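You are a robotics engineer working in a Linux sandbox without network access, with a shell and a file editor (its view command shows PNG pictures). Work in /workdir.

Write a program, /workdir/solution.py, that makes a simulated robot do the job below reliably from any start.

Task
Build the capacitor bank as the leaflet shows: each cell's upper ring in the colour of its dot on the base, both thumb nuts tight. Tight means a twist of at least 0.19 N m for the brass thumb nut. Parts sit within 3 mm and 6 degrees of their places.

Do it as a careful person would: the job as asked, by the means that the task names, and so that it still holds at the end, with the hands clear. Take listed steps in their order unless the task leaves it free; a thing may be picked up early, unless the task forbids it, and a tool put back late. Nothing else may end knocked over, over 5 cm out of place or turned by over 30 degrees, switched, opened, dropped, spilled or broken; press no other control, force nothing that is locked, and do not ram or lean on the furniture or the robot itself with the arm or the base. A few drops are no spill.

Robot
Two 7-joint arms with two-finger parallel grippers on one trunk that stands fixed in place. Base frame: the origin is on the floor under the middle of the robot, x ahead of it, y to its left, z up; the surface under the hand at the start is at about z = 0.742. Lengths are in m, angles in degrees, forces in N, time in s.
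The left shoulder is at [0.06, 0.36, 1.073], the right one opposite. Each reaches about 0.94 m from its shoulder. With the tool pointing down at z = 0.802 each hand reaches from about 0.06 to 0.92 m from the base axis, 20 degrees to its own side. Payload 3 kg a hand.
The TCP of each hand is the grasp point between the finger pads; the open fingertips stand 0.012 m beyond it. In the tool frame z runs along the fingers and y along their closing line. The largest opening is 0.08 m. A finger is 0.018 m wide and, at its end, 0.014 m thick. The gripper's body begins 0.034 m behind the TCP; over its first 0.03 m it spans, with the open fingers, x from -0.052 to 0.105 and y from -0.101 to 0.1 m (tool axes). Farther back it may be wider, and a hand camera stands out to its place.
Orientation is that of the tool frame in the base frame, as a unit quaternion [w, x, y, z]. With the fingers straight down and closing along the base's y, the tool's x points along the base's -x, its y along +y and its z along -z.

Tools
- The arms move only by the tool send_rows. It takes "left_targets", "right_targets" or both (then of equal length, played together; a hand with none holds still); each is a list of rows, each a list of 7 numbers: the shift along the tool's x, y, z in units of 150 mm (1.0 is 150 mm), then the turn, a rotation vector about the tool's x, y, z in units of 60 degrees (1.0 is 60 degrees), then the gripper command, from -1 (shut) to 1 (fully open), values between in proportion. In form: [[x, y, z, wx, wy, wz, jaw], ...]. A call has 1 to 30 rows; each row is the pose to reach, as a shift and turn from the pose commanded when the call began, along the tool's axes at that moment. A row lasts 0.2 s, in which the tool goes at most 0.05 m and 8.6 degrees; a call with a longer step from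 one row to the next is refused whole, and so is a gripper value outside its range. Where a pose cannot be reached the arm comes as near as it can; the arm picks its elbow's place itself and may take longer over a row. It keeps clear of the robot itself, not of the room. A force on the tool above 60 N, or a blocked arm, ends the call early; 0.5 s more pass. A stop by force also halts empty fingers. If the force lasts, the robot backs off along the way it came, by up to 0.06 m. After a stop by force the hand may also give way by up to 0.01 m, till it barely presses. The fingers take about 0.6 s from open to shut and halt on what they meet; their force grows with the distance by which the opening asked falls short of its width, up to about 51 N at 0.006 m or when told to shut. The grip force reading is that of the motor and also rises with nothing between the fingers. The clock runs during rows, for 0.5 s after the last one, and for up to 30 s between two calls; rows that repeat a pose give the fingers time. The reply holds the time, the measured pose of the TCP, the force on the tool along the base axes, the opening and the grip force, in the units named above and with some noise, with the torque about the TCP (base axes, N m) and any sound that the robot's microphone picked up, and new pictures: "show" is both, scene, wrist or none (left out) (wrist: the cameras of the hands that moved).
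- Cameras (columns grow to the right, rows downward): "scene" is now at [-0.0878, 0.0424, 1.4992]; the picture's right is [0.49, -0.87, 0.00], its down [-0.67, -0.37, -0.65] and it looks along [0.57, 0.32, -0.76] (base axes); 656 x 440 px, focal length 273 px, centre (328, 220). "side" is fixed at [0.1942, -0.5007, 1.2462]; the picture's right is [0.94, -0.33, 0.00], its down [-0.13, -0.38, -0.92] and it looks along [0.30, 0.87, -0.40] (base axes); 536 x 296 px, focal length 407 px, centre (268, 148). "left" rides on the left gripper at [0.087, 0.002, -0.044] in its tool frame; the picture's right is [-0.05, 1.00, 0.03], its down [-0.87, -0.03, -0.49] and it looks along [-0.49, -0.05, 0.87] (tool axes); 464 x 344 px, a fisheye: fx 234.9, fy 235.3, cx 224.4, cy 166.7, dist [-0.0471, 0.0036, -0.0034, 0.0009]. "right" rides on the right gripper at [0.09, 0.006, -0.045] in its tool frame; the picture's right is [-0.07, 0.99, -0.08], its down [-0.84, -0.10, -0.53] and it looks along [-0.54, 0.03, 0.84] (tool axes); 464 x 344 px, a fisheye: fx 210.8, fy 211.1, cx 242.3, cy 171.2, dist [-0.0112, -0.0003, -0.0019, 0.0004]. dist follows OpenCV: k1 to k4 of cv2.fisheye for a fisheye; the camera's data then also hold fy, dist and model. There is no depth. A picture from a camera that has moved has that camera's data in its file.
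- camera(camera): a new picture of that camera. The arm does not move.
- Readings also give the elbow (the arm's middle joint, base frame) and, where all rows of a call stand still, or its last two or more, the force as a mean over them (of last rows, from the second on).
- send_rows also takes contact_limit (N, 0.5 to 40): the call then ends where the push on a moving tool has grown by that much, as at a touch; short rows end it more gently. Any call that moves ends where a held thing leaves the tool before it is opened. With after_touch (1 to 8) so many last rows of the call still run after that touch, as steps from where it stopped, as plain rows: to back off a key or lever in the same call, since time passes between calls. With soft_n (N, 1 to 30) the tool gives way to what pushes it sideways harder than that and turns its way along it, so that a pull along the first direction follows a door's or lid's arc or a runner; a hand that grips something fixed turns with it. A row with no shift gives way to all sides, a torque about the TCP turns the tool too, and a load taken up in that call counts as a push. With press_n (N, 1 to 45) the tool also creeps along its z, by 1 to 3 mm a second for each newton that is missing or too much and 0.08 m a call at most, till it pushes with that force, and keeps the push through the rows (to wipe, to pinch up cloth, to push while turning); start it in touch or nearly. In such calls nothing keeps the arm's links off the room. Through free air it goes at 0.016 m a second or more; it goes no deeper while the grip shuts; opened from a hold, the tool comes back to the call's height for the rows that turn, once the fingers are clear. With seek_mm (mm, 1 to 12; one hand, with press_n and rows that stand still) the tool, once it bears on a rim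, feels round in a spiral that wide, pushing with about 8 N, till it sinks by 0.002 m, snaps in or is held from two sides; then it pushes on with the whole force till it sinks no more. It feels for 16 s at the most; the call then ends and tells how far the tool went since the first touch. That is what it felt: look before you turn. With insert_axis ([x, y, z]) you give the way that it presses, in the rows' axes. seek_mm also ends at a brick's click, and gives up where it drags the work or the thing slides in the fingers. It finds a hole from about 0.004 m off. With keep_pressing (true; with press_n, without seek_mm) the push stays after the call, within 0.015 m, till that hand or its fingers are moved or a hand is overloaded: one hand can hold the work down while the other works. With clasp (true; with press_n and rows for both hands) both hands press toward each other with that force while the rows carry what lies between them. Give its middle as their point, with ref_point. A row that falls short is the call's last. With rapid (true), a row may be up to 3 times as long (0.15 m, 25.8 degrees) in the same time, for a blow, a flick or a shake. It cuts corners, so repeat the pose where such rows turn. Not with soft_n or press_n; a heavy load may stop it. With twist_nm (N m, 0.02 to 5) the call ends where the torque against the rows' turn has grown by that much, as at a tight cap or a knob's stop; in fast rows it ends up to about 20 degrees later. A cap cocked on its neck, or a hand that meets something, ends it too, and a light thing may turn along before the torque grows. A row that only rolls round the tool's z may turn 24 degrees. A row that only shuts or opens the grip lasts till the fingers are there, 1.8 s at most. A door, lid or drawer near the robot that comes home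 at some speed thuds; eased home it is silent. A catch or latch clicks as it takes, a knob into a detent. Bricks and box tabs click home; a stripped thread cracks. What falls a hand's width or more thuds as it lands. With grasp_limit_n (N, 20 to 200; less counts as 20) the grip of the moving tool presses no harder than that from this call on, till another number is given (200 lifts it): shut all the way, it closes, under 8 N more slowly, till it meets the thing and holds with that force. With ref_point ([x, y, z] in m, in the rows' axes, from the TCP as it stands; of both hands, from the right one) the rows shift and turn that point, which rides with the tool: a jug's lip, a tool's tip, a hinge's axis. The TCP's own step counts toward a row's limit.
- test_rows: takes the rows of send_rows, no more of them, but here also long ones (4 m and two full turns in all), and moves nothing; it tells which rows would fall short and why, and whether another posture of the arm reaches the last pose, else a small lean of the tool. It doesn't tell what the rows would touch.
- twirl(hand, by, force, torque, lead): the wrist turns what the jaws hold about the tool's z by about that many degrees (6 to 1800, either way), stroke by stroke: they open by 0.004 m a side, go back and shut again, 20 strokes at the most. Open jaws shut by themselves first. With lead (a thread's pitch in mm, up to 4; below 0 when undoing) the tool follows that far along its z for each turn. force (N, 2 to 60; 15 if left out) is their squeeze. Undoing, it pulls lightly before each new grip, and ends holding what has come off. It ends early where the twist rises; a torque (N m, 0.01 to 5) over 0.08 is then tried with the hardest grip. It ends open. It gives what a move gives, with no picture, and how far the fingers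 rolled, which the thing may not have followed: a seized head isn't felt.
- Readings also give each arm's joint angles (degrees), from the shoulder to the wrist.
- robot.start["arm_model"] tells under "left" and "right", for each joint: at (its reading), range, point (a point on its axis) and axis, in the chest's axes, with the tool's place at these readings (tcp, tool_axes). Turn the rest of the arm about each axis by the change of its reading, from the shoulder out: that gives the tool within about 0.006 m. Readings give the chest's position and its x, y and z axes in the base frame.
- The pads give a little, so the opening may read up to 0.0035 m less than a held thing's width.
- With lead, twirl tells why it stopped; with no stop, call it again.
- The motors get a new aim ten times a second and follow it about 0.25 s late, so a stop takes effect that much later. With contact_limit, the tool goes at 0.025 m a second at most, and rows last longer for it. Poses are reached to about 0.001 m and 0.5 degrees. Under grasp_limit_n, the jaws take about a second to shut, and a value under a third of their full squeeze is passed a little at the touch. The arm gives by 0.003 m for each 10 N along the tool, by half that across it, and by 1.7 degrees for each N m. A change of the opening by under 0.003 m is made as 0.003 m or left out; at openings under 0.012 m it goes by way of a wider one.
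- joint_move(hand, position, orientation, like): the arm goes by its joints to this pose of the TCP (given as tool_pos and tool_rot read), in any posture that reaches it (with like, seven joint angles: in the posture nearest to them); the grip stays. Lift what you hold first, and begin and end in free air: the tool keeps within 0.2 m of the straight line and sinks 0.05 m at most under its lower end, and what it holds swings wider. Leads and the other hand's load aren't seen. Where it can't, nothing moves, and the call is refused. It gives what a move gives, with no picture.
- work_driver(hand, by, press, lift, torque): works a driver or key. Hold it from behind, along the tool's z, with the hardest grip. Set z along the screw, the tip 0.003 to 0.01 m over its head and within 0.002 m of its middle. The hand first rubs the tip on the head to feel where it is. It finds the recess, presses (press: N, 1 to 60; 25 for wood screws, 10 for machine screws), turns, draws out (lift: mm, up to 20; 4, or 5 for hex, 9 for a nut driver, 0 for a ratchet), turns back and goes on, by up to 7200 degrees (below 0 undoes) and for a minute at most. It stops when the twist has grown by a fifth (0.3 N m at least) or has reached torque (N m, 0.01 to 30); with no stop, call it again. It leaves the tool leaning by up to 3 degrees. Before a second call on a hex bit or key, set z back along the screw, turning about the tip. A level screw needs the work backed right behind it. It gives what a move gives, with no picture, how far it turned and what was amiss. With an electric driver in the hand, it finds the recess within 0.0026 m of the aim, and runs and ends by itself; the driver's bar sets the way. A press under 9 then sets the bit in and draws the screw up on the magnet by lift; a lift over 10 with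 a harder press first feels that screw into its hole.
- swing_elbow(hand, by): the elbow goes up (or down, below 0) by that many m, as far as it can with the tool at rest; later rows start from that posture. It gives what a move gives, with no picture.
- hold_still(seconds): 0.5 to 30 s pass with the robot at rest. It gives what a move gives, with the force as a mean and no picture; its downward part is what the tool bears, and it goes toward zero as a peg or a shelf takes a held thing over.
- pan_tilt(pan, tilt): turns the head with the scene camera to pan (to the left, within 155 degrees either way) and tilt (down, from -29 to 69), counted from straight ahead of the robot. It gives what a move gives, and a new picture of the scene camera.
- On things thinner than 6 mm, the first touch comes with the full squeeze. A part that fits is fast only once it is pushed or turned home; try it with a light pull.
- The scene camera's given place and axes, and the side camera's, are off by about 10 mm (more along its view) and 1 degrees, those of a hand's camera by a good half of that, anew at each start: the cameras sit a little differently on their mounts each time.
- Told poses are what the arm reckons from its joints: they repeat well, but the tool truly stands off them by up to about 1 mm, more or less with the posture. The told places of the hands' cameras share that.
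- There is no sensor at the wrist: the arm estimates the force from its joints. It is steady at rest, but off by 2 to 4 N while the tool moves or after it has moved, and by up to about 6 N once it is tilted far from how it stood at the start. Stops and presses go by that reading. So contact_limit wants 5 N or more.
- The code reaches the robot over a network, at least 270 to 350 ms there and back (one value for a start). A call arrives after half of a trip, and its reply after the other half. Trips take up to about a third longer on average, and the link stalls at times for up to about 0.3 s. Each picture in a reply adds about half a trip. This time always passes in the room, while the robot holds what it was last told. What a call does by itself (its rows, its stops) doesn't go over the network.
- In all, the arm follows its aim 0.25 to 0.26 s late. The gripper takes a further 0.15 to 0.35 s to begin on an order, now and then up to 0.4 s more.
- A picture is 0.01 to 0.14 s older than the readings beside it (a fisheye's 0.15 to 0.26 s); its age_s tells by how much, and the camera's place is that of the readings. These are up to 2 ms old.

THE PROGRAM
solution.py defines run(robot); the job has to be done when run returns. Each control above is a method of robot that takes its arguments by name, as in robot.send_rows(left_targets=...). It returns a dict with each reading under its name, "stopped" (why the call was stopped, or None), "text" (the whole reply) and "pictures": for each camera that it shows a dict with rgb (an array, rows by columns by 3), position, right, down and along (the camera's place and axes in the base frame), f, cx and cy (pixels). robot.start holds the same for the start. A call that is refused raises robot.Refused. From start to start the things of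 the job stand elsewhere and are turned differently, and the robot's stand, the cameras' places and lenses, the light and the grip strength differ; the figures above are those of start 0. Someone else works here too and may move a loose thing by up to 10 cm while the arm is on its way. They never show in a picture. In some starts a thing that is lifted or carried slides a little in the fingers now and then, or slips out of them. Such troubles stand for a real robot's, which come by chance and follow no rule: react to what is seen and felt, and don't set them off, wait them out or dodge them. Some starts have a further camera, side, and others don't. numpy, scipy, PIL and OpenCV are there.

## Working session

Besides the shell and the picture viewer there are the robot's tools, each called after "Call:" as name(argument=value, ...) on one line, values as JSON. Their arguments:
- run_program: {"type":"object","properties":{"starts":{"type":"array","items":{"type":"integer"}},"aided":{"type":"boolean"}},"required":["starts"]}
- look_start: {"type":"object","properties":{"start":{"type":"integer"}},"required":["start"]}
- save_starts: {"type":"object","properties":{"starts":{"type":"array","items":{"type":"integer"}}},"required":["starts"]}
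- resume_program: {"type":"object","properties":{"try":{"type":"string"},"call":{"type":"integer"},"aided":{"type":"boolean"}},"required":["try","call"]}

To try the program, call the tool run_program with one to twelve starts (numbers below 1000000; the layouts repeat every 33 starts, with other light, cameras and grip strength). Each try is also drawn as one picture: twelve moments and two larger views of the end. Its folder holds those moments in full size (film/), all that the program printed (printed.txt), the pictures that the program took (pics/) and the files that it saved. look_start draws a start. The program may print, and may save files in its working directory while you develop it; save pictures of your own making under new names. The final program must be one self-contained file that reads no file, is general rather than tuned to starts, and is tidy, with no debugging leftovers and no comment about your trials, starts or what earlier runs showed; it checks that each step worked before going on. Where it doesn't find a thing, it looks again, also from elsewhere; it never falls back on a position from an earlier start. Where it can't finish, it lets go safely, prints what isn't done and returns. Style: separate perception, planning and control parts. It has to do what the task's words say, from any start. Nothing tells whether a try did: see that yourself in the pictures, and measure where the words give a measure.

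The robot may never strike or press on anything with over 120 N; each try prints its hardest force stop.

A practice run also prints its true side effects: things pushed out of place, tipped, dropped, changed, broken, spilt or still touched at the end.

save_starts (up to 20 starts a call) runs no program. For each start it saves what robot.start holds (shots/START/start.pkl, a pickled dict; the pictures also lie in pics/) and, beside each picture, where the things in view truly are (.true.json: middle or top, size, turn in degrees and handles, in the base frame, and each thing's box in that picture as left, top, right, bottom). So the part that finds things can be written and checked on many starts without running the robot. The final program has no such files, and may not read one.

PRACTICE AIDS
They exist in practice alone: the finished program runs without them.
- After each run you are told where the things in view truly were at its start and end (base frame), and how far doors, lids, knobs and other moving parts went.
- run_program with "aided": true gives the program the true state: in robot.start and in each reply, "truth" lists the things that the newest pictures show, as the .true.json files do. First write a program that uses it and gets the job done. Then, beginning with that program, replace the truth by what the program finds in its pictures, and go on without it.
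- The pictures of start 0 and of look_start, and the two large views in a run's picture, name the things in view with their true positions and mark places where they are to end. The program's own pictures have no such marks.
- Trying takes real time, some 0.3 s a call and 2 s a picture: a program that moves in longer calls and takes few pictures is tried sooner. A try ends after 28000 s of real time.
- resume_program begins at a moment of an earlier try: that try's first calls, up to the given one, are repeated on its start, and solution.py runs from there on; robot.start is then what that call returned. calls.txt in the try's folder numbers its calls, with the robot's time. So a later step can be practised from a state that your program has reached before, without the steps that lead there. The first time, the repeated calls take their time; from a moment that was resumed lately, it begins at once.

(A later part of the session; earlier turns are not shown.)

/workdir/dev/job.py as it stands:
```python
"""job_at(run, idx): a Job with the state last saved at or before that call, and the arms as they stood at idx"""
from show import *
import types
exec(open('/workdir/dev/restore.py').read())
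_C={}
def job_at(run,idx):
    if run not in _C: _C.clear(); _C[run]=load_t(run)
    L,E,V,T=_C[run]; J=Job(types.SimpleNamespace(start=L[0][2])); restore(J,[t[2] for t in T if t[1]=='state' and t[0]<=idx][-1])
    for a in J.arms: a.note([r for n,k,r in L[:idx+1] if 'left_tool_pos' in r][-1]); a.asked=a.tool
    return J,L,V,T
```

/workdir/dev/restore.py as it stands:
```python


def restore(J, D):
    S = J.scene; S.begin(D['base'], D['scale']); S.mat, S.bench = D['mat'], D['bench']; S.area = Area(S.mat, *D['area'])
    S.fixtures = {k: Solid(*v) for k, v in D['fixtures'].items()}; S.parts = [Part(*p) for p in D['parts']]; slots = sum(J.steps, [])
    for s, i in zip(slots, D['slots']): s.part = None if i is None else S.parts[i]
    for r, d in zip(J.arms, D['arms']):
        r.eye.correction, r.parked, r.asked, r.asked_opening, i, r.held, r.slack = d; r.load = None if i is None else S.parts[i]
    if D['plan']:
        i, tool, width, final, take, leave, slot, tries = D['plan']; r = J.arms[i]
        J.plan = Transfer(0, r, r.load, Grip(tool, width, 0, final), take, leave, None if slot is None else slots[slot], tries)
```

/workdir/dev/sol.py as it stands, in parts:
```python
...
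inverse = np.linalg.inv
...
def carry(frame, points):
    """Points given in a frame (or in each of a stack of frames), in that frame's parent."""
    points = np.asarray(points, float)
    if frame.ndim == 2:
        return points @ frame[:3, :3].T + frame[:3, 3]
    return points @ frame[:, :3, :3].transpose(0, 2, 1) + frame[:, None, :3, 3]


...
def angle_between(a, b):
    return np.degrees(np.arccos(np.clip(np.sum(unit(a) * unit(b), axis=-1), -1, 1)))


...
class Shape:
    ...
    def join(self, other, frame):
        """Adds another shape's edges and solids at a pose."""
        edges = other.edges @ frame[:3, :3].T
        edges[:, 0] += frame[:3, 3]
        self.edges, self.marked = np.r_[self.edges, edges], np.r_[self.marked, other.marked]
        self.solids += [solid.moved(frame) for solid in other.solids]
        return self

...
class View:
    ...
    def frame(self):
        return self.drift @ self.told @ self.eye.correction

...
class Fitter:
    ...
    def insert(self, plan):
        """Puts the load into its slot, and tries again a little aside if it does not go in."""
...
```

```bash
cd /workdir; cat src/h_arm.py src/i_move.py src/f_aleaflet.py
```

```text
# ======================================================================================
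# Control
# ======================================================================================

class Arm:
    """One arm with its gripper and its camera."""

    def __init__(self, robot, side):
        self.robot, self.side = robot, side
        self.note(robot.start)
        self.kinematics = Kinematics(robot.start["arm_model"][side], np.array(robot.start["chest position"]))
        self.eye = Eye(robot.start["pictures"][side], self.tool)
        self.asked, self.asked_opening, self.parked = self.tool, MAX_OPENING, False
        self.load, self.held, self.slack = None, None, 0.0  # the part in the fingers, its pose there, how askew it was taken

    def note(self, reply):
        def reading(name):
            return np.array(reply[f"{self.side}_{name}"], float)

        self.tool = pose(reading("tool_pos"), Rotation.from_quat(np.roll(reading("tool_rot"), -1)).as_matrix())
        self.joints, self.force, self.twist = np.radians(reading("joint angles")), reading("force"), reading("moment")[2]
        self.opening, self.stopped = float(reading("grip_width")), reply.get("stopped")
        return reply

    def call(self, control, **arguments):
        try:
            return self.note(getattr(self.robot, control)(**arguments))
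        except self.robot.Refused as refusal:
            raise Trouble(f"{control} was refused: {refusal}") from refusal

    def follow(self, poses, opening=None, **options):
        """Runs through tool poses, one a row, with one opening or one for each. Tells whether it got to the end."""
        openings = np.minimum(self.asked_opening if opening is None else opening, np.full(len(poses), MAX_OPENING))
        self.asked_opening = openings[-1]
        for start in range(0, len(poses), 30):
            path = np.array([self.asked, *poses[start:start + 30]])
            steps, jaws = inverse(self.asked) @ path[1:], 2 * openings[start:start + 30] / MAX_OPENING - 1
            rows = np.c_[steps[:, :3, 3] / 0.15, rotation_vector(steps[:, :3, :3]) / 60, jaws]
            self.call("send_rows", **{f"{self.side}_targets": rows.tolist()}, **options)
            if self.stopped:
                passed = [blend(a, b, share) for a, b in zip(path, path[1:]) for share in np.linspace(0, 1, 40)]
                self.assume(min(passed, key=lambda frame: apart(frame, self.tool)), "row's line" in self.stopped)
                return False
            self.assume(path[-1], self.is_at(path[-1], (1.6 + 0.15 * length(self.force)) * MM))
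        return True

    def assume(self, asked, holds):
        """Rows count from the pose last asked for, unless the robot has given that up for the measured one."""
        self.asked = asked if holds else self.tool

    def line(self, *corners, stride=0.035, opening=None, **options):
        """Goes straight from corner to corner, by one stride a row at most."""
        poses, start = [], self.asked
        for corner, most in zip(corners, np.broadcast_to(stride, len(corners))):
            step = inverse(start) @ corner
            count = 1 + int(max(length(step[:3, 3]) / most, length(rotation_vector(step[:3, :3])) / 6))
            poses, start = poses + [blend(start, corner, (k + 1) / count) for k in range(count)], corner
        return self.follow(poses + poses[-1:], opening, **options)

    def feel(self, *corners, stride=0.01, limit=10):
        """Goes slowly and stops at a touch. Tells whether it got to the end untouched."""
        return self.line(*corners, stride=stride, contact_limit=limit)

    def roll(self, angles, opening=None):
        """Rolls the tool about its own axis to each of these angles in turn, counted from where it stands."""
        return self.follow(self.asked @ pose(rotation=turn(Z, angles)), opening)

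    def seek(self):
        """Bears down on the load and feels round in a spiral till it sinks. Returns how far the tool went."""
        start = self.tool
        self.follow([self.asked] * 3, press_n=8, seek_mm=4, insert_axis=(-self.asked[2, :3]).tolist())
        self.asked = self.tool
        return (self.tool - start)[:3, 3]

    def swing(self, tool, joints):
        """Goes to a tool pose by the joints. Tells whether it got there."""
        try:
            self.call("joint_move", hand=self.side, position=tool[:3, 3].tolist(), like=np.degrees(joints).tolist(),
                      orientation=np.roll(Rotation.from_matrix(tool[:3, :3]).as_quat(), 1).tolist())
            self.assume(tool, self.is_at(tool, 2 * MM))
        except Trouble:
            path = np.linspace(self.joints, joints, 3 + int(np.degrees(abs(joints - self.joints).max()) / 5))
            self.line(*self.kinematics.forward(path[1:-1])[0], tool)
        return not self.stopped and self.is_at(tool, 0.01)

    def dropped(self):
        """Whether the fingers have shut on nothing."""
        return self.opening < 3 * MM

    def is_at(self, tool, within):
        return is_near(self.tool, tool, within)

    def set_fingers(self, opening):
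        self.follow([self.asked] * 3, opening)

    def look(self):
        view = View(self.robot.camera(camera=self.side)["pictures"][self.side], self.eye, self.opening)
        self.tool = view.tool
        return view


class Mover:
    """Moves the arms about without touching anything. One arm works at a time, while the other is parked."""

    def __init__(self, planner):
        self.planner, self.scene, self.arms = planner, planner.scene, planner.arms

    def other(self, arm):
        return self.arms[arm is self.arms[0]]

    def body(self, arm):
        """The hand with its load, as balls in the tool's frame."""
        load = [moved_balls(arm.held, self.scene.shapes[arm.load.kind].balls)] if arm.load else []
        return np.vstack([PALM, finger_balls(arm.opening)] + load)

    def travel(self, arm, stop):
        for tool, joints in self.planner.route(arm, stop, self.body(arm), arm.load):
            arm.parked = False
            if not arm.swing(tool, joints):
                raise Trouble(f"the {arm.side} arm stopped on its way: {arm.stopped}")

    def park(self, arm):
        if not arm.parked:
            self.travel(arm, self.planner.parking(arm))
            arm.parked = True

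    def go(self, arm, stop):
        self.park(self.other(arm))
        self.travel(arm, stop)

    def go_over(self, arm, tool):
        self.go(arm, self.planner.standoff(arm, tool, self.body(arm), arm.load))

    @staticmethod
    def descend(arm, tool):
        """From a standoff across to over a pose, and warily down to it."""
        arm.feel(shifted(tool, (arm.asked - tool)[2, 3] * Z), tool)
        if arm.stopped and not arm.dropped():
            arm.feel(tool, stride=5 * MM)
        if arm.stopped or not arm.is_at(tool, 4 * MM):
            raise Trouble(f"the {arm.side} hand did not get down: {arm.stopped}")

    def ascend(self, arm):
        """Up off a part or with it, and across to a standoff."""
        if arm.parked:
            return
        clear = shifted(arm.asked, 0.025 * (Z if arm.load else way_out(arm.tool)))
        tool, _ = self.planner.standoff(arm, clear, self.body(arm), arm.load, arm.joints)
        arm.line(clear, shifted(clear, (tool - clear)[2, 3] * Z), tool, stride=[0.008, 0.025, 0.025])


# ======================================================================================
# The job: looking round
# ======================================================================================

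ROUGH_BASE_TOP = 0.756
SURVEY_PLACES = ([(-0.05, -0.12), (-0.3, -0.12), (-0.32, 0.05), (-0.3, 0.2), (-0.05, 0.1)],
                 [(0.15, -0.12), (0.36, -0.12), (0.36, 0.04), (0.34, 0.19), (0.15, 0.1)])


class Lookout:
    """Takes the hand cameras to where they see what has to be known."""

    def __init__(self, mover):
        self.mover, self.planner, self.scene, self.arms = mover, mover.planner, mover.scene, mover.arms

    def look_round(self, arm, stops):
        views = []
        for stop in stops:
            try:
                self.mover.go(arm, stop)
            except Trouble as trouble:
                print(f"left out a view: {trouble}")
                continue
            arm.follow([arm.asked] * (1 if arm.asked_opening == MAX_OPENING else 4), MAX_OPENING)
            views.append(arm.look())
        return views

    def find_the_base(self, middle):
        """Looks from high up round a rough guess."""
        left, right = self.arms
        right.parked = right.swing(*self.planner.parking(right))
        for x, y, z, pitch in ((0.03, 0, 0.3, -5), (0.03, 0, 0.3, 15), (-0.03, -0.08, 0.32, 0), (-0.03, 0.06, 0.32, 0), (-0.06, 0, 0.22, 20)):
            reach = middle + [x, y, z] - left.kinematics.shoulder
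            tool = pose(left.kinematics.shoulder + reach * min(1, 0.68 / length(reach)), tool_rotation(heading(reach) / 2, pitch))
            if left.swing(tool, left.kinematics.solve(tool[None])[0][0]) and left.follow([tool]):
                found = find_base(left.look(), middle, 0.4)
                if found:
                    return found
        raise Trouble("the base was not found")

    def calibrate(self, arm, base_known):
        views = []
        for count in (8, 5, 5):
            views += self.look_round(arm, self.planner.calibration_stops(arm, count))
            found = calibrate(arm.eye, views, self.scene.base, self.scene.scale, base_known)
            if found:
                return found
        raise Trouble(f"the {arm.side} camera could not be calibrated")

    def overview(self, arm, places):
        stops = (stop for x, y in places for stop in self.planner.views_of(arm, carry(self.scene.mat, [x, y, 0]), 0.09, 0.28, 1))
        return self.look_round(arm, stops)

    def survey(self):
        """Calibrates each hand's camera on the base's dots, and looks over that hand's half of the bench."""
        scene, (left, right) = self.scene, self.arms
        scene.begin(*self.find_the_base(scene.base[:3, 3]))
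        scene.begin(*self.calibrate(left, False))
        views = self.overview(left, SURVEY_PLACES[0])
        self.calibrate(right, True)
        furnished = False
        for arm, places in itertools.islice(itertools.cycle(zip(self.arms, SURVEY_PLACES)), 1, 5):
            views += self.overview(arm, places)
            furnished, scene.parts = furnished or scene.find_fixtures(views), []
            scene.find_missing(views, scene.area)
            if furnished and not scene.missing():
                break
        scene.add_board()

    def review(self, point):
        """Looks anew at what lies round a point, from several sides."""
        point = np.r_[point[:2], self.scene.bench]
        arm = min(self.arms, key=lambda arm: length((point - arm.kinematics.shoulder)[:2]) + 0.15 * arm.parked)
        views = self.look_round(arm, self.planner.views_of(arm, point, 0.12, 0.25, 4))
        if len(views) > 1:
            self.scene.review(views, self.scene.around(point, 0.22))

    def search(self, slots):
        """Looks over the bench till there is a part for one of these slots."""
        for x, y in itertools.chain(*SURVEY_PLACES * 2):
            if any(self.scene.loose(slot.kind) for slot in slots):
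                return
            self.review(carry(self.scene.mat, [x, y, 0]))
        raise Trouble(f"no {slots[0].kind} is to be found")

    def inspect(self, slot, part):
        """Measures from two sides how a part sits, and counts it as built in if it sits right."""
        scene, reach = self.scene, max(SIZES[part.kind][0] * self.scene.unit / 2, 0.06)
        point = np.r_[part.frame[:2, 3], scene.base[2, 3] + 0.04]
        arm = min(self.arms, key=lambda arm: arm.parked)
        views = scene.see_bank(self.look_round(arm, self.planner.views_of(arm, point, reach, 0.13, 2)))
        seen = scene.see_placed(part, slot.pose(scene), views) if views else None
        if seen is None:
            raise Trouble(f"the {slot.name} is not to be seen in its place")
        part.frame = seen
        trace("note", slot.name, np.array(slot.miss(scene, seen)) * [1e3, 1e3, 1], (inverse(slot.pose(scene)) @ seen)[:3, 3] * 1e3)
        if not slot.fits(scene, part):
            raise Trouble(f"the {slot.name} does not sit right")
        slot.part, part.built_in = part, True


# ======================================================================================
# Planning: the leaflet
# ======================================================================================

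@dataclass(eq=False)
class Slot:
    """A part's place in the bank (mm, in the base's frame)."""
    name: str
    kind: str
    x: float
    z: float
    ledges: tuple  # how far over its place the part meets things that it may catch on, from the top down
    guides: dict = field(default_factory=dict)  # the slots whose parts it has to fit, and how closely it follows each
    tilt: float = 0
    play: float = 2.4  # how far over its place the part may be seen to rest
    part: Part = None

    def pose(self, scene):
        return scene.base @ pose(np.array([self.x, 0, self.z]) * scene.unit, turn(X, self.tilt))

    def seat(self, scene):
        """Where a nut is once it has been turned down."""
        return shifted(self.pose(scene), -NUT_RUN * scene.unit * Z)

    def aim(self, scene):
        """Its pose, moved to suit where its guides really are."""
        shift, skew = np.zeros(3), 0.0
        for guide, share in self.guides.items():
            local, lever = inverse(scene.base) @ guide.part.frame, (self.x - guide.x) * scene.unit
            shift += share * np.array([local[0, 3] - guide.x * scene.unit, local[1, 3], 0])
            if guide.kind in PLATES:
                shift += share * lever * local[1, 0] / local[0, 0] * Y
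            elif lever:
                skew -= share * np.degrees(local[1, 3] / lever)
        return shifted(self.pose(scene), scene.base[:3, :3] @ shift) @ pose(rotation=turn(Z, skew))

    def miss(self, scene, frame):
        """How far a pose is from the slot: across, in height at its worse end, and in degrees."""
        local = inverse(self.pose(scene)) @ frame
        skew = 90 - abs(90 - angle_between(local[:3, 0], X)) if self.kind in PLATES else 0
        height = frame[2, 3] - self.pose(scene)[2, 3] + length(frame[2, :2] * SIZES[self.kind][:2]) * scene.unit / 2
        return length(local[:2, 3]), height, max(skew, angle_between(local[:3, 2], Z))

    def fits(self, scene, part, leeway=1):
        return part.kind == self.kind and (np.abs(self.miss(scene, part.frame)) / leeway < [2.7 * MM, self.play * MM, 5]).all()


def leaflet_steps():
    """The leaflet's steps in their order; within a step the order is free."""
    low_links = [Slot(f"lower link {k + 1}", "link", x, 3, (POCKET_HEIGHT,)) for k, x in enumerate(POCKETS)]
    frame = Slot("cell frame", "frame", 0, SPACER_HEIGHT + 4.5, (ROD_HEIGHT - SPACER_HEIGHT,))
    cells = [Slot(f"cell {k + 1}", "cell", x, 40, (17, 5), {frame: 0.6}, 180 * (k % 2)) for k, x in enumerate(SEATS)]
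    top_links = [Slot(f"upper link {k + 1}", "link", PITCH * (2 * k - 1), 77, (5,), dict.fromkeys(cells[2 * k + 1:2 * k + 3], 0.4))
                 for k in range(2)]
    posts = [Slot(kind, kind, cell.x, 85, (5,), {cell: 0.6}) for kind, cell in (("red post", cells[0]), ("black post", cells[5]))]
    bar = Slot("clamp bar", "bar", 0, 84, (ROD_HEIGHT - 80,), dict.fromkeys(posts, 0.15))
    nuts = [Slot(f"{end} thumb nut", "nut", x, 94.5 + NUT_RUN, (ROD_HEIGHT - 88 - NUT_RUN,), play=4.2)
            for end, x in zip(("left", "right"), RODS)]
    return [low_links, [frame], cells, top_links, posts, [bar], nuts]
```

```bash
cd /workdir/dev; export OMP_NUM_THREADS=1 OPENBLAS_NUM_THREADS=1; cat > /tmp/t.py <<'E'
import sys; sys.path.insert(0,'/workdir/dev')
from job import *
J,L,V,T=job_at('022_start61',113)
for i in (102,104,106):
    print(L[i][0],{k:v for k,v in L[i][1].items() if 'targets' not in k}); print(L[i][2]['text'][:900])
print(np.round(L[104][1]['left_targets'],4))
S=J.scene
for p in S.parts:
    print(' ',p.kind,np.round(carry(inverse(S.base),p.frame[:3,3])*1e3),'tilt %.0f'%angle_between(p.frame[:3,2],Z))
for k,f in S.fixtures.items():
    try: print(k, np.round(carry(inverse(S.base),f.frame[:3,3])*1e3), np.round(np.array(f.half)*1e3))
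    except Exception as e: print(k,e)
E
python3 /tmp/t.py; cd ..; python3 dev/show.py 022_start61 raw 103 105; ls runs/022_start61/film
```

```text
send_rows {'contact_limit': 6}
clock: 186.0
left_tool_pos: [0.8163, 0.0622, 0.7735]
left_tool_rot: [0.112, 0.722, 0.67, -0.131]
left_force: [-1.2, 2.2, 3.2]
left_moment: [-0.03, -0.1, -0.06]
left_grip_width: 0.0192
left_grip_force: 43.6
left_joint angles: [13.7, 81.1, 11.5, 32.7, 9.2, 63.6, -82.9]
left_elbow: [0.3718, 0.2669, 1.042]
right_tool_pos: [0.3496, -0.495, 1.3728]
right_tool_rot: [0.0, 0.217, 0.976, 0.002]
right_force: [3.5, -0.9, 0.8]
right_moment: [0.09, 0.35, 0.07]
right_grip_width: 0.0801
right_grip_force: 0.0
right_joint angles: [-25.5, -33.7, 0.2, 105.5, 0.3, 108.3, -0.1]
right_elbow: [-0.0361, -0.3139, 1.3818]
left joints allow a turn about the tool's z of: [130.0, -200.0]
chest position: [-0.0002, 0.0002, 1.073]
chest axes: [[1.0, 0.0, 0.0001], [0.0, 1.0, 0.0], [-0.0001, 0.0, 1.0]]
head pan, tilt: [4.2, 43.2]
send_rows {'contact_limit': 20}
clock: 188.6
left_tool_pos: [0.8131, 0.0626, 0.7733]
left_tool_rot: [0.115, 0.723, 0.669, -0.13]
left_force: [3.7, 1.7, 0.7]
left_moment: [-0.12, -0.02, -0.07]
left_grip_width: 0.0192
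left_grip_force: 44.1
left_joint angles: [12.9, 76.7, 11.7, 41.1, 9.6, 59.4, -83.8]
left_elbow: [0.3739, 0.2709, 1.067]
right_tool_pos: [0.3498, -0.495, 1.3727]
right_tool_rot: [0.0, 0.217, 0.976, 0.002]
right_force: [2.8, -0.8, 0.6]
right_moment: [0.11, 0.35, 0.0]
right_grip_width: 0.0801
right_grip_force: 0.1
right_joint angles: [-25.5, -33.7, 0.2, 105.5, 0.3, 108.3, -0.1]
right_elbow: [-0.0361, -0.3139, 1.3818]
left joints allow a turn about the tool's z of: [130.0, -210.0]
chest position: [-0.0001, 0.0002, 1.073]
chest axes: [[1.0, 0.0, 0.0], [0.0, 1.0, 0.0], [0.0, 0.0, 1.0]]
head pan, tilt: [4.2, 43.2]
stopped in row 4 (left hand): the force on the tool changed by as much as was asked; the commanded po
send_rows {}
clock: 191.3
left_tool_pos: [0.8134, 0.0629, 0.7731]
left_tool_rot: [0.113, 0.722, 0.67, -0.132]
left_force: [0.1, 1.1, 3.1]
left_mean force: [0.61, 1.32, 3.05]
left_moment: [0.11, -0.14, -0.11]
left_grip_width: 0.0304
left_grip_force: 0.1
left_joint angles: [13.1, 77.8, 11.7, 39.0, 9.5, 60.7, -83.6]
left_elbow: [0.374, 0.2697, 1.0612]
right_tool_pos: [0.3496, -0.495, 1.3728]
right_tool_rot: [0.0, 0.217, 0.976, 0.002]
right_force: [2.9, -0.7, 0.6]
right_mean force: [2.95, -0.65, 0.69]
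right_moment: [0.09, 0.36, 0.0]
right_grip_width: 0.0801
right_grip_force: 0.0
right_joint angles: [-25.5, -33.7, 0.2, 105.5, 0.3, 108.3, -0.1]
right_elbow: [-0.0361, -0.3139, 1.3818]
left joints allow a turn about the tool's z of: [130.0, -210.0]
chest position: [-0.0002, 0.0002, 1.073]
chest axes: [[1.0, 0.0, 0.0001], [0.0, 1.0, 0.0], [-0.0001, 0.0, 1.0]]
head pan, tilt: [4.2, 43.2]
[[ 0.0001 -0.0194  0.0003  0.      0.     -0.     -1.    ]
 [ 0.0002 -0.0388  0.0005  0.      0.     -0.     -1.    ]
 [ 0.0004 -0.0582  0.0008  0.      0.     -0.     -1.    ]
 [ 0.0005 -0.0776  0.0011  0.      0.     -0.     -1.    ]
 [ 0.0006 -0.097   0.0014  0.      0.     -0.     -1.    ]
 [ 0.0007 -0.1164  0.0016  0.      0.     -0.     -1.    ]
 [ 0.0008 -0.1357  0.0019  0.      0.     -0.     -1.    ]
 [ 0.001  -0.1551  0.0022  0.      0.     -0.     -1.    ]
 [ 0.0011 -0.1745  0.0024  0.      0.     -0.     -1.    ]
 [ 0.0012 -0.1939  0.0027  0.      0.     -0.     -1.    ]
 [ 0.0013 -0.2133  0.003   0.      0.     -0.     -1.    ]
 [ 0.0013 -0.2133  0.003   0.      0.     -0.     -1.    ]]
  bar [ -19. -179.  -10.] tilt 0
  frame [  -5. -116.  -10.] tilt 0
  cell [-300.  -27.   29.] tilt 180
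  cell [-235. -191.    4.] tilt 90
  cell [-237.   55.   29.] tilt 180
  cell [-394.  -86.    4.] tilt 90
  cell [-219.  -93.   30.] tilt 180
  cell [-13.  76.   4.] tilt 90
  link [ 260. -156.    1.] tilt 0
  link [0. 0. 3.] tilt 0
  link [236.  -8.   1.] tilt 0
  link [231.  40.   1.] tilt 0
  link [254. -59.   1.] tilt 0
  nut [ 343. -171.   -8.] tilt 0
  nut [ 277. -199.   -8.] tilt 0
  red post [328.  89.  -3.] tilt 0
  black post [362. -16.  -3.] tilt 0
bench [238. 371. -39.] [1250.  606.   25.]
wall [-729. -275.  486.] [ 282. 1250. 1500.]
tray [-264.  -23.   -4.] [107.  68.  11.]
instruments [1014.  102.   36.] [475.  78.  50.]
leaflet [ 17. 291.  89.] [230. 166.  80.]
back wall [487. 718. 486.] [1500.  260. 1500.]
rail [451.  75.  -8.] [17. 18.  6.]
fuse box [510.  76.  31.] [48. 54. 45.]
wiring chart [1013.  579.  161.] [475. 400. 175.]
board [248. -58. -12.] [135.  20.  10.]
board's foot [248. -58. -19.] [140.  50.  10.]
00_0s.png
01_19s.png
02_44s.png
03_66s.png
04_83s.png
05_109s.png
06_155s.png
07_194s.png
08_235s.png
09_276s.png
10_351s.png
11_396s.png
```

View /workdir/runs/022_start61/film.png

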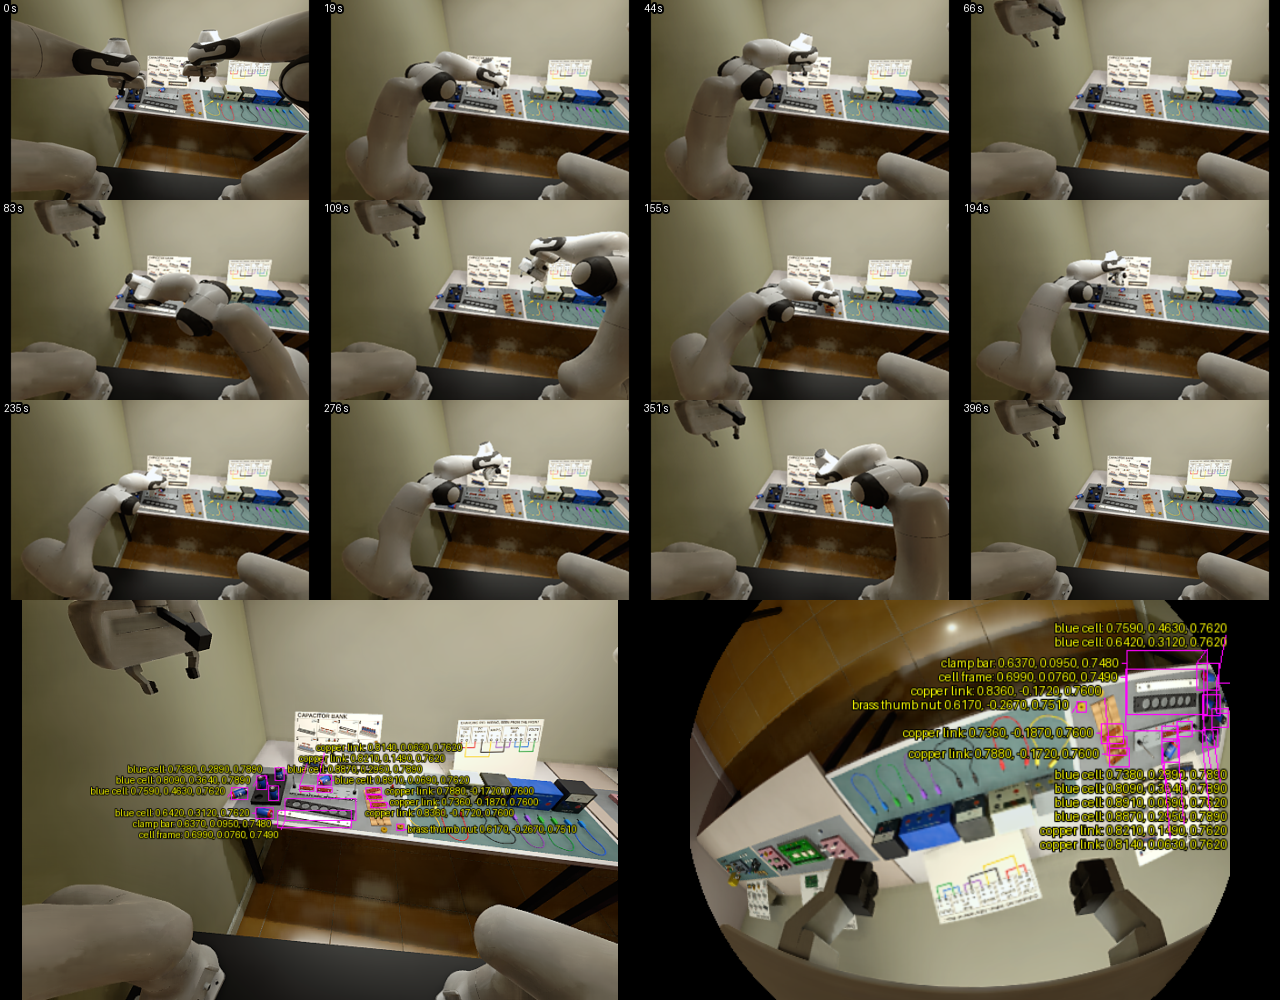

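```bash
cd /workdir; for r in runs/022_start*; do echo "== $r $(grep -c STOP $r/out.txt) stops; $(tail -2 $r/out.txt | cut -c1-60 | tr '\n' ' ')"; grep -E 'trouble|left out|giving' $r/out.txt | sort | uniq -c; done
```

```text
== runs/022_start116 0 stops; the bank is built cpu 324.7 
== runs/022_start47 0 stops; the bank is built cpu 444.1 
== runs/022_start48 1 stops; the bank is built cpu 328.0 
      1 trouble: the right arm stopped on its way: stopped (right hand): the held thing left the tool; the commanded pose is now the measured one
== runs/022_start49 0 stops; the bank is built cpu 258.0 
== runs/022_start51 2 stops; the bank is built cpu 315.5 
      1 trouble: the cell 6 does not sit right
== runs/022_start52 0 stops; the bank is built cpu 371.0 
== runs/022_start53 0 stops; the bank is built cpu 385.2 
== runs/022_start54 0 stops; the bank is built cpu 371.8 
      1 trouble: the cell is not where it was
== runs/022_start61 1 stops; not done: lower link 3, cell frame, cell 1, cell 2, cell 3,  cpu 61.9 
      1 giving up: no link can be brought into its place
      2 trouble: no link can be brought into its place
== runs/022_start68 0 stops; the bank is built cpu 294.0 
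      1 trouble: the bank is not where it was
      1 trouble: the fingers did not get round the bar
      1 trouble: the nut is not where it was
== runs/022_start69 0 stops; the bank is built cpu 535.6 
== runs/022_start70 2 stops; the bank is built cpu 214.6 
```

```bash
cd /workdir; cat > dev/nips.py <<'E'
"""one line for each nip-up of a run: steps, last twists, turn of the bank"""
import sys,glob,re
for r in sorted(glob.glob('/workdir/runs/%s_start*'%sys.argv[1])):
    cur=[]; out=[]
    for l in list(open(r+'/out.txt'))+['hand: turning']:
        if ' nip ' in l: cur.append([float(x) for x in l.split(' nip ')[1].split()])
        elif 'hand: turning' in l and cur: out.append(cur); cur=[]
    for c in out:
        print(r.split('_')[-1],'n',len(c),'deg %.0f'%sum(x[0] for x in c),'idle',c[0][2],'last',' '.join('%.2f'%x[1] for x in c[-8:]),'turn %.1f'%c[-1][3])
E
python3 dev/nips.py 022
```

```text
start116 n 61 deg 863 idle 0.03 last 0.31 0.35 0.36 0.38 0.35 0.43 0.46 0.49 turn 0.0
start116 n 48 deg 546 idle 0.11 last 0.21 0.44 0.39 0.38 0.40 0.40 0.44 0.52 turn 0.5
start47 n 65 deg 985 idle -0.07 last 0.24 0.34 0.39 0.26 0.26 0.47 0.43 0.55 turn 0.3
start47 n 64 deg 753 idle -0.03 last 0.24 0.35 0.47 0.28 0.27 0.37 0.27 0.20 turn 0.3
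start48 n 36 deg 615 idle 0.12 last 0.07 0.00 -0.01 0.15 0.18 0.35 0.43 0.56 turn 0.5
start48 n 42 deg 387 idle 0.14 last 0.44 0.17 0.16 0.30 0.21 0.16 0.35 0.49 turn 0.1
start49 n 33 deg 432 idle 0.03 last 0.28 0.29 0.33 0.43 0.38 0.41 0.38 0.61 turn 0.4
start49 n 58 deg 688 idle -0.03 last 0.16 0.38 0.39 0.32 0.33 0.41 0.44 0.48 turn 0.5
start51 n 34 deg 408 idle 0.09 last 0.24 0.21 0.39 0.30 0.34 0.50 0.37 0.46 turn -0.4
start51 n 19 deg 290 idle 0.13 last -0.06 0.22 0.03 0.04 0.02 0.39 0.77 0.64 turn 0.4
start52 n 71 deg 1136 idle -0.07 last 0.34 0.41 0.24 0.17 0.01 0.48 0.41 0.54 turn -0.2
start52 n 31 deg 228 idle -0.05 last 0.22 0.18 0.33 0.32 0.36 0.55 0.40 0.38 turn 0.2
start53 n 61 deg 1035 idle 0.23 last 0.22 0.29 0.23 0.25 0.32 0.50 0.49 0.51 turn 0.2
start53 n 60 deg 720 idle 0.18 last 0.21 0.12 -0.03 0.32 0.48 0.42 0.41 0.30 turn -0.2
start54 n 44 deg 490 idle -0.13 last 0.31 0.24 0.38 0.39 0.32 0.54 0.36 0.46 turn -0.0
start54 n 32 deg 189 idle -0.21 last 0.33 0.28 0.20 0.21 0.35 0.24 0.34 0.32 turn 0.1
start68 n 53 deg 742 idle -0.07 last 0.35 0.18 0.21 0.21 0.24 0.34 0.51 0.52 turn -0.0
start68 n 65 deg 838 idle -0.04 last 0.34 0.28 0.29 0.33 0.36 0.39 0.40 0.43 turn 0.1
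start69 n 64 deg 1030 idle 0.13 last 0.33 0.34 0.31 0.43 0.42 0.47 0.39 0.48 turn 0.4
start69 n 54 deg 718 idle 0.22 last 0.35 0.38 0.34 0.30 0.30 0.41 0.47 0.50 turn -0.1
start70 n 48 deg 688 idle 0.02 last 0.34 0.36 0.36 0.47 0.42 0.34 0.44 0.54 turn 0.0
start70 n 39 deg 326 idle -0.03 last 0.29 0.37 0.34 0.23 0.23 0.28 0.29 0.33 turn -0.1
```

```bash
cd /workdir; for r in 48 51 54 68; do echo "== $r"; grep -v '~' runs/022_start$r/out.txt | grep -B6 -A9 -E 'trouble' | cut -c1-170; done
```

```text
== 48
   [502] right thumb nut [0.5 0.  0. ] [0.4 0.3 0. ]
right hand: nut to left thumb nut
   [502] t=1172 cost 0.4 at [ 699.22 -314.01  749.92] tilt 0/0 grip [ 0.    0.   10.38]
   [511] grip 27.0 28.1 14.0
   [514] joint_move STOP stopped (right hand): the held thing left the tool
   [514] KEY heard: thud
trouble: the right arm stopped on its way: stopped (right hand): the held thing left the tool; the commanded pose is now the measured one
right hand: nut to left thumb nut
   [527] t=1222 cost 1.9 at [ 656.44 -147.81  749.92] tilt 0/0 grip [ 0.    0.   10.38]
   [534] grip 27.0 28.1 14.0
   [543] sink [-0.1  0.2  0.5] True miss [0.2 0.8 0.2]
   [551] left thumb nut [0.6 0.  0. ] [-0.4  0.4  0. ]
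right hand: turning the right thumb nut
right hand: turning the left thumb nut
   [635] nip 3.0 0.05 0.12 -0.0
   [637] nip 4.5 0.02 0.12 -0.1
== 51
   [342] cell 4 [0.9 0.  0. ] [-0.4 -0.9 -0. ]
left hand: cell to cell 6
   [342] t=809 cost 1.0 at [673.18 267.17 782.16] tilt 5/5 grip [  0.17   0.   -28.16]
   [350] grip 34.2 35.2 14.0
   [359] sink [0.6 0.  0.8] False miss [0.7 1.  0.2]
   [367] cell 6 [2.5 3.  3.8] [-2.3  1.  -1.8]
trouble: the cell 6 does not sit right
   [386] cell 6 [1.1 0.  0. ] [ 0.2 -1.1 -0. ]
left hand: link to upper link 1
   [386] t=899 cost 0.2 at [ 415.34 -226.29  755.49] tilt 0/0 grip [0.   0.   9.28]
   [393] grip 18.9 19.9 14.0
   [402] sink [ 1.  -0.4  0.5] False miss [1.4 0.8 0.7]
   [410] upper link 1 [ 1.2 -0.   0.5] [ 0.7  0.9 -0. ]
right hand: link to upper link 2
   [410] t=949 cost 0.6 at [ 602.14 -270.21  755.61] tilt 0/0 grip [0.   0.   9.28]
   [418] grip 18.9 19.9 14.0
== 54
   [205] t=471 cost 3.3 at [581.17  93.5  765.28] tilt 27/65 grip [ 1.81  0.   27.23]
   [212] grip 34.7 35.5 10.0
   [221] sink [-0.1 -0.4 -0.1] False miss [0.9 0.2 0.2]
   [229] cell 5 [1.1 0.  0. ] [0.5 1.  0. ]
left hand: cell to a free spot
   [229] t=546 cost 7.2 at [749.71 367.27 765.28] tilt 5/5 grip [ 6.97  0.   -0.61]
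trouble: the cell is not where it was
left hand: cell to a free spot
   [245] t=602 cost 9.8 at [754.53 372.88 765.28] tilt 5/5 grip [-6.97  0.   -0.61]
   [252] grip 34.5 35.5 14.0
left hand: cell to cell 3
   [259] t=675 cost 3.5 at [573.65 153.51 765.28] tilt 46/45 grip [-4.95  0.   21.19]
   [266] grip 34.8 35.5 14.0
   [275] sink [-0.2  0.1  0.2] False miss [0.4 0.  0.1]
   [283] cell 3 [0.7 0.  0. ] [0.7 0.  0. ]
left hand: cell to a free spot
== 68
left hand: cell to a free spot
   [250] t=585 cost 8.2 at [747.54  17.93 755.35] tilt 10/0 grip [  0.   -20.42   0.  ]
   [257] grip 59.0 60.9 14.0
right hand: cell to cell 1
   [264] t=654 cost 3.1 at [493.97 -17.8  755.35] tilt 45/45 grip [-1.41  0.   25.73]
   [272] grip 31.7 32.7 14.0
trouble: the bank is not where it was
   [282] t=710 cost 1.9 at [663.7 141.6 790.1] tilt 45/46 grip [-0.97 -0.02 26.09]
   [289] sink [ 0.3 -0.3 -0. ] False miss [0.6 0.2 0.2]
   [297] cell 1 [0.7 0.  0. ] [-0.5  0.5  0. ]
left hand: cell to cell 2
   [297] t=742 cost 0.8 at [721.9  394.72 778.4 ] tilt 0/0 grip [  0.     0.   -18.71]
   [305] grip 32.8 32.7 14.0
   [314] sink [-0.1 -0.3  0.7] False miss [0.5 0.5 0.2]
   [322] cell 2 [1. 0. 0.] [ 0.7 -0.7 -0. ]
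left hand: cell to cell 4
--
   [443] t=1068 cost 0.0 at [ 751.42 -296.84  749.27] tilt 0/0 grip [0.   0.   8.26]
   [450] grip 8.5 9.2 14.0
   [459] sink [ 0.5  0.6 -0.6] False miss [ 1.  -0.3  0.2]
   [467] red post [ 0.5 -0.   0. ] [-0.5  0.1 -0. ]
right hand: bar to clamp bar
   [467] t=1119 cost 9.6 at [447.    89.7  745.42] tilt 9/0 grip [0.   0.   9.76]
trouble: the fingers did not get round the bar
left hand: bar to clamp bar
   [486] t=1157 cost 11.6 at [447.39  89.56 743.56] tilt 4/0 grip [0.   0.   9.76]
   [494] grip 25.3 26.2 14.0
   [504] sink [0.3 0.2 8.1] False miss [0.3 8.4 0.1]
   [506] sink [0.6 0.3 0.1] True miss [0.6 0.8 0.3]
   [514] clamp bar [0.6 0.  0. ] [0.5 0.2 0. ]
left hand: nut to left thumb nut
   [514] t=1215 cost 0.0 at [ 418.23 -144.8   745.06] tilt 0/0 grip [ 0.   0.  10.6]
   [521] grip 23.0 24.3 14.0
   [530] sink [-0.   0.4  0.9] True miss [0.5 0.9 0. ]
   [538] left thumb nut [0.2 2.8 4.5] [-0.1 -0.2  1.8]
left hand: nut to right thumb nut
   [538] t=1263 cost 0.0 at [711.56 -81.29 745.06] tilt 0/0 grip [ 0.   0.  10.6]
trouble: the nut is not where it was
right hand: nut to right thumb nut
   [556] t=1302 cost 1.7 at [ 761.78 -146.83  745.06] tilt 0/0 grip [ 0.   0.  10.6]
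   [564] grip 23.0 24.3 14.0
   [573] sink [0.2 0.2 0.8] True miss [0.7 0.7 0.2]
   [581] right thumb nut [0.4 0.  0. ] [0.2 0.4 0. ]
right hand: turning the right thumb nut
left hand: turning the left thumb nut
   [666] nip 3.0 -0.10 -0.07 -0.2
   [668] nip 4.5 -0.03 -0.07 -0.2
```

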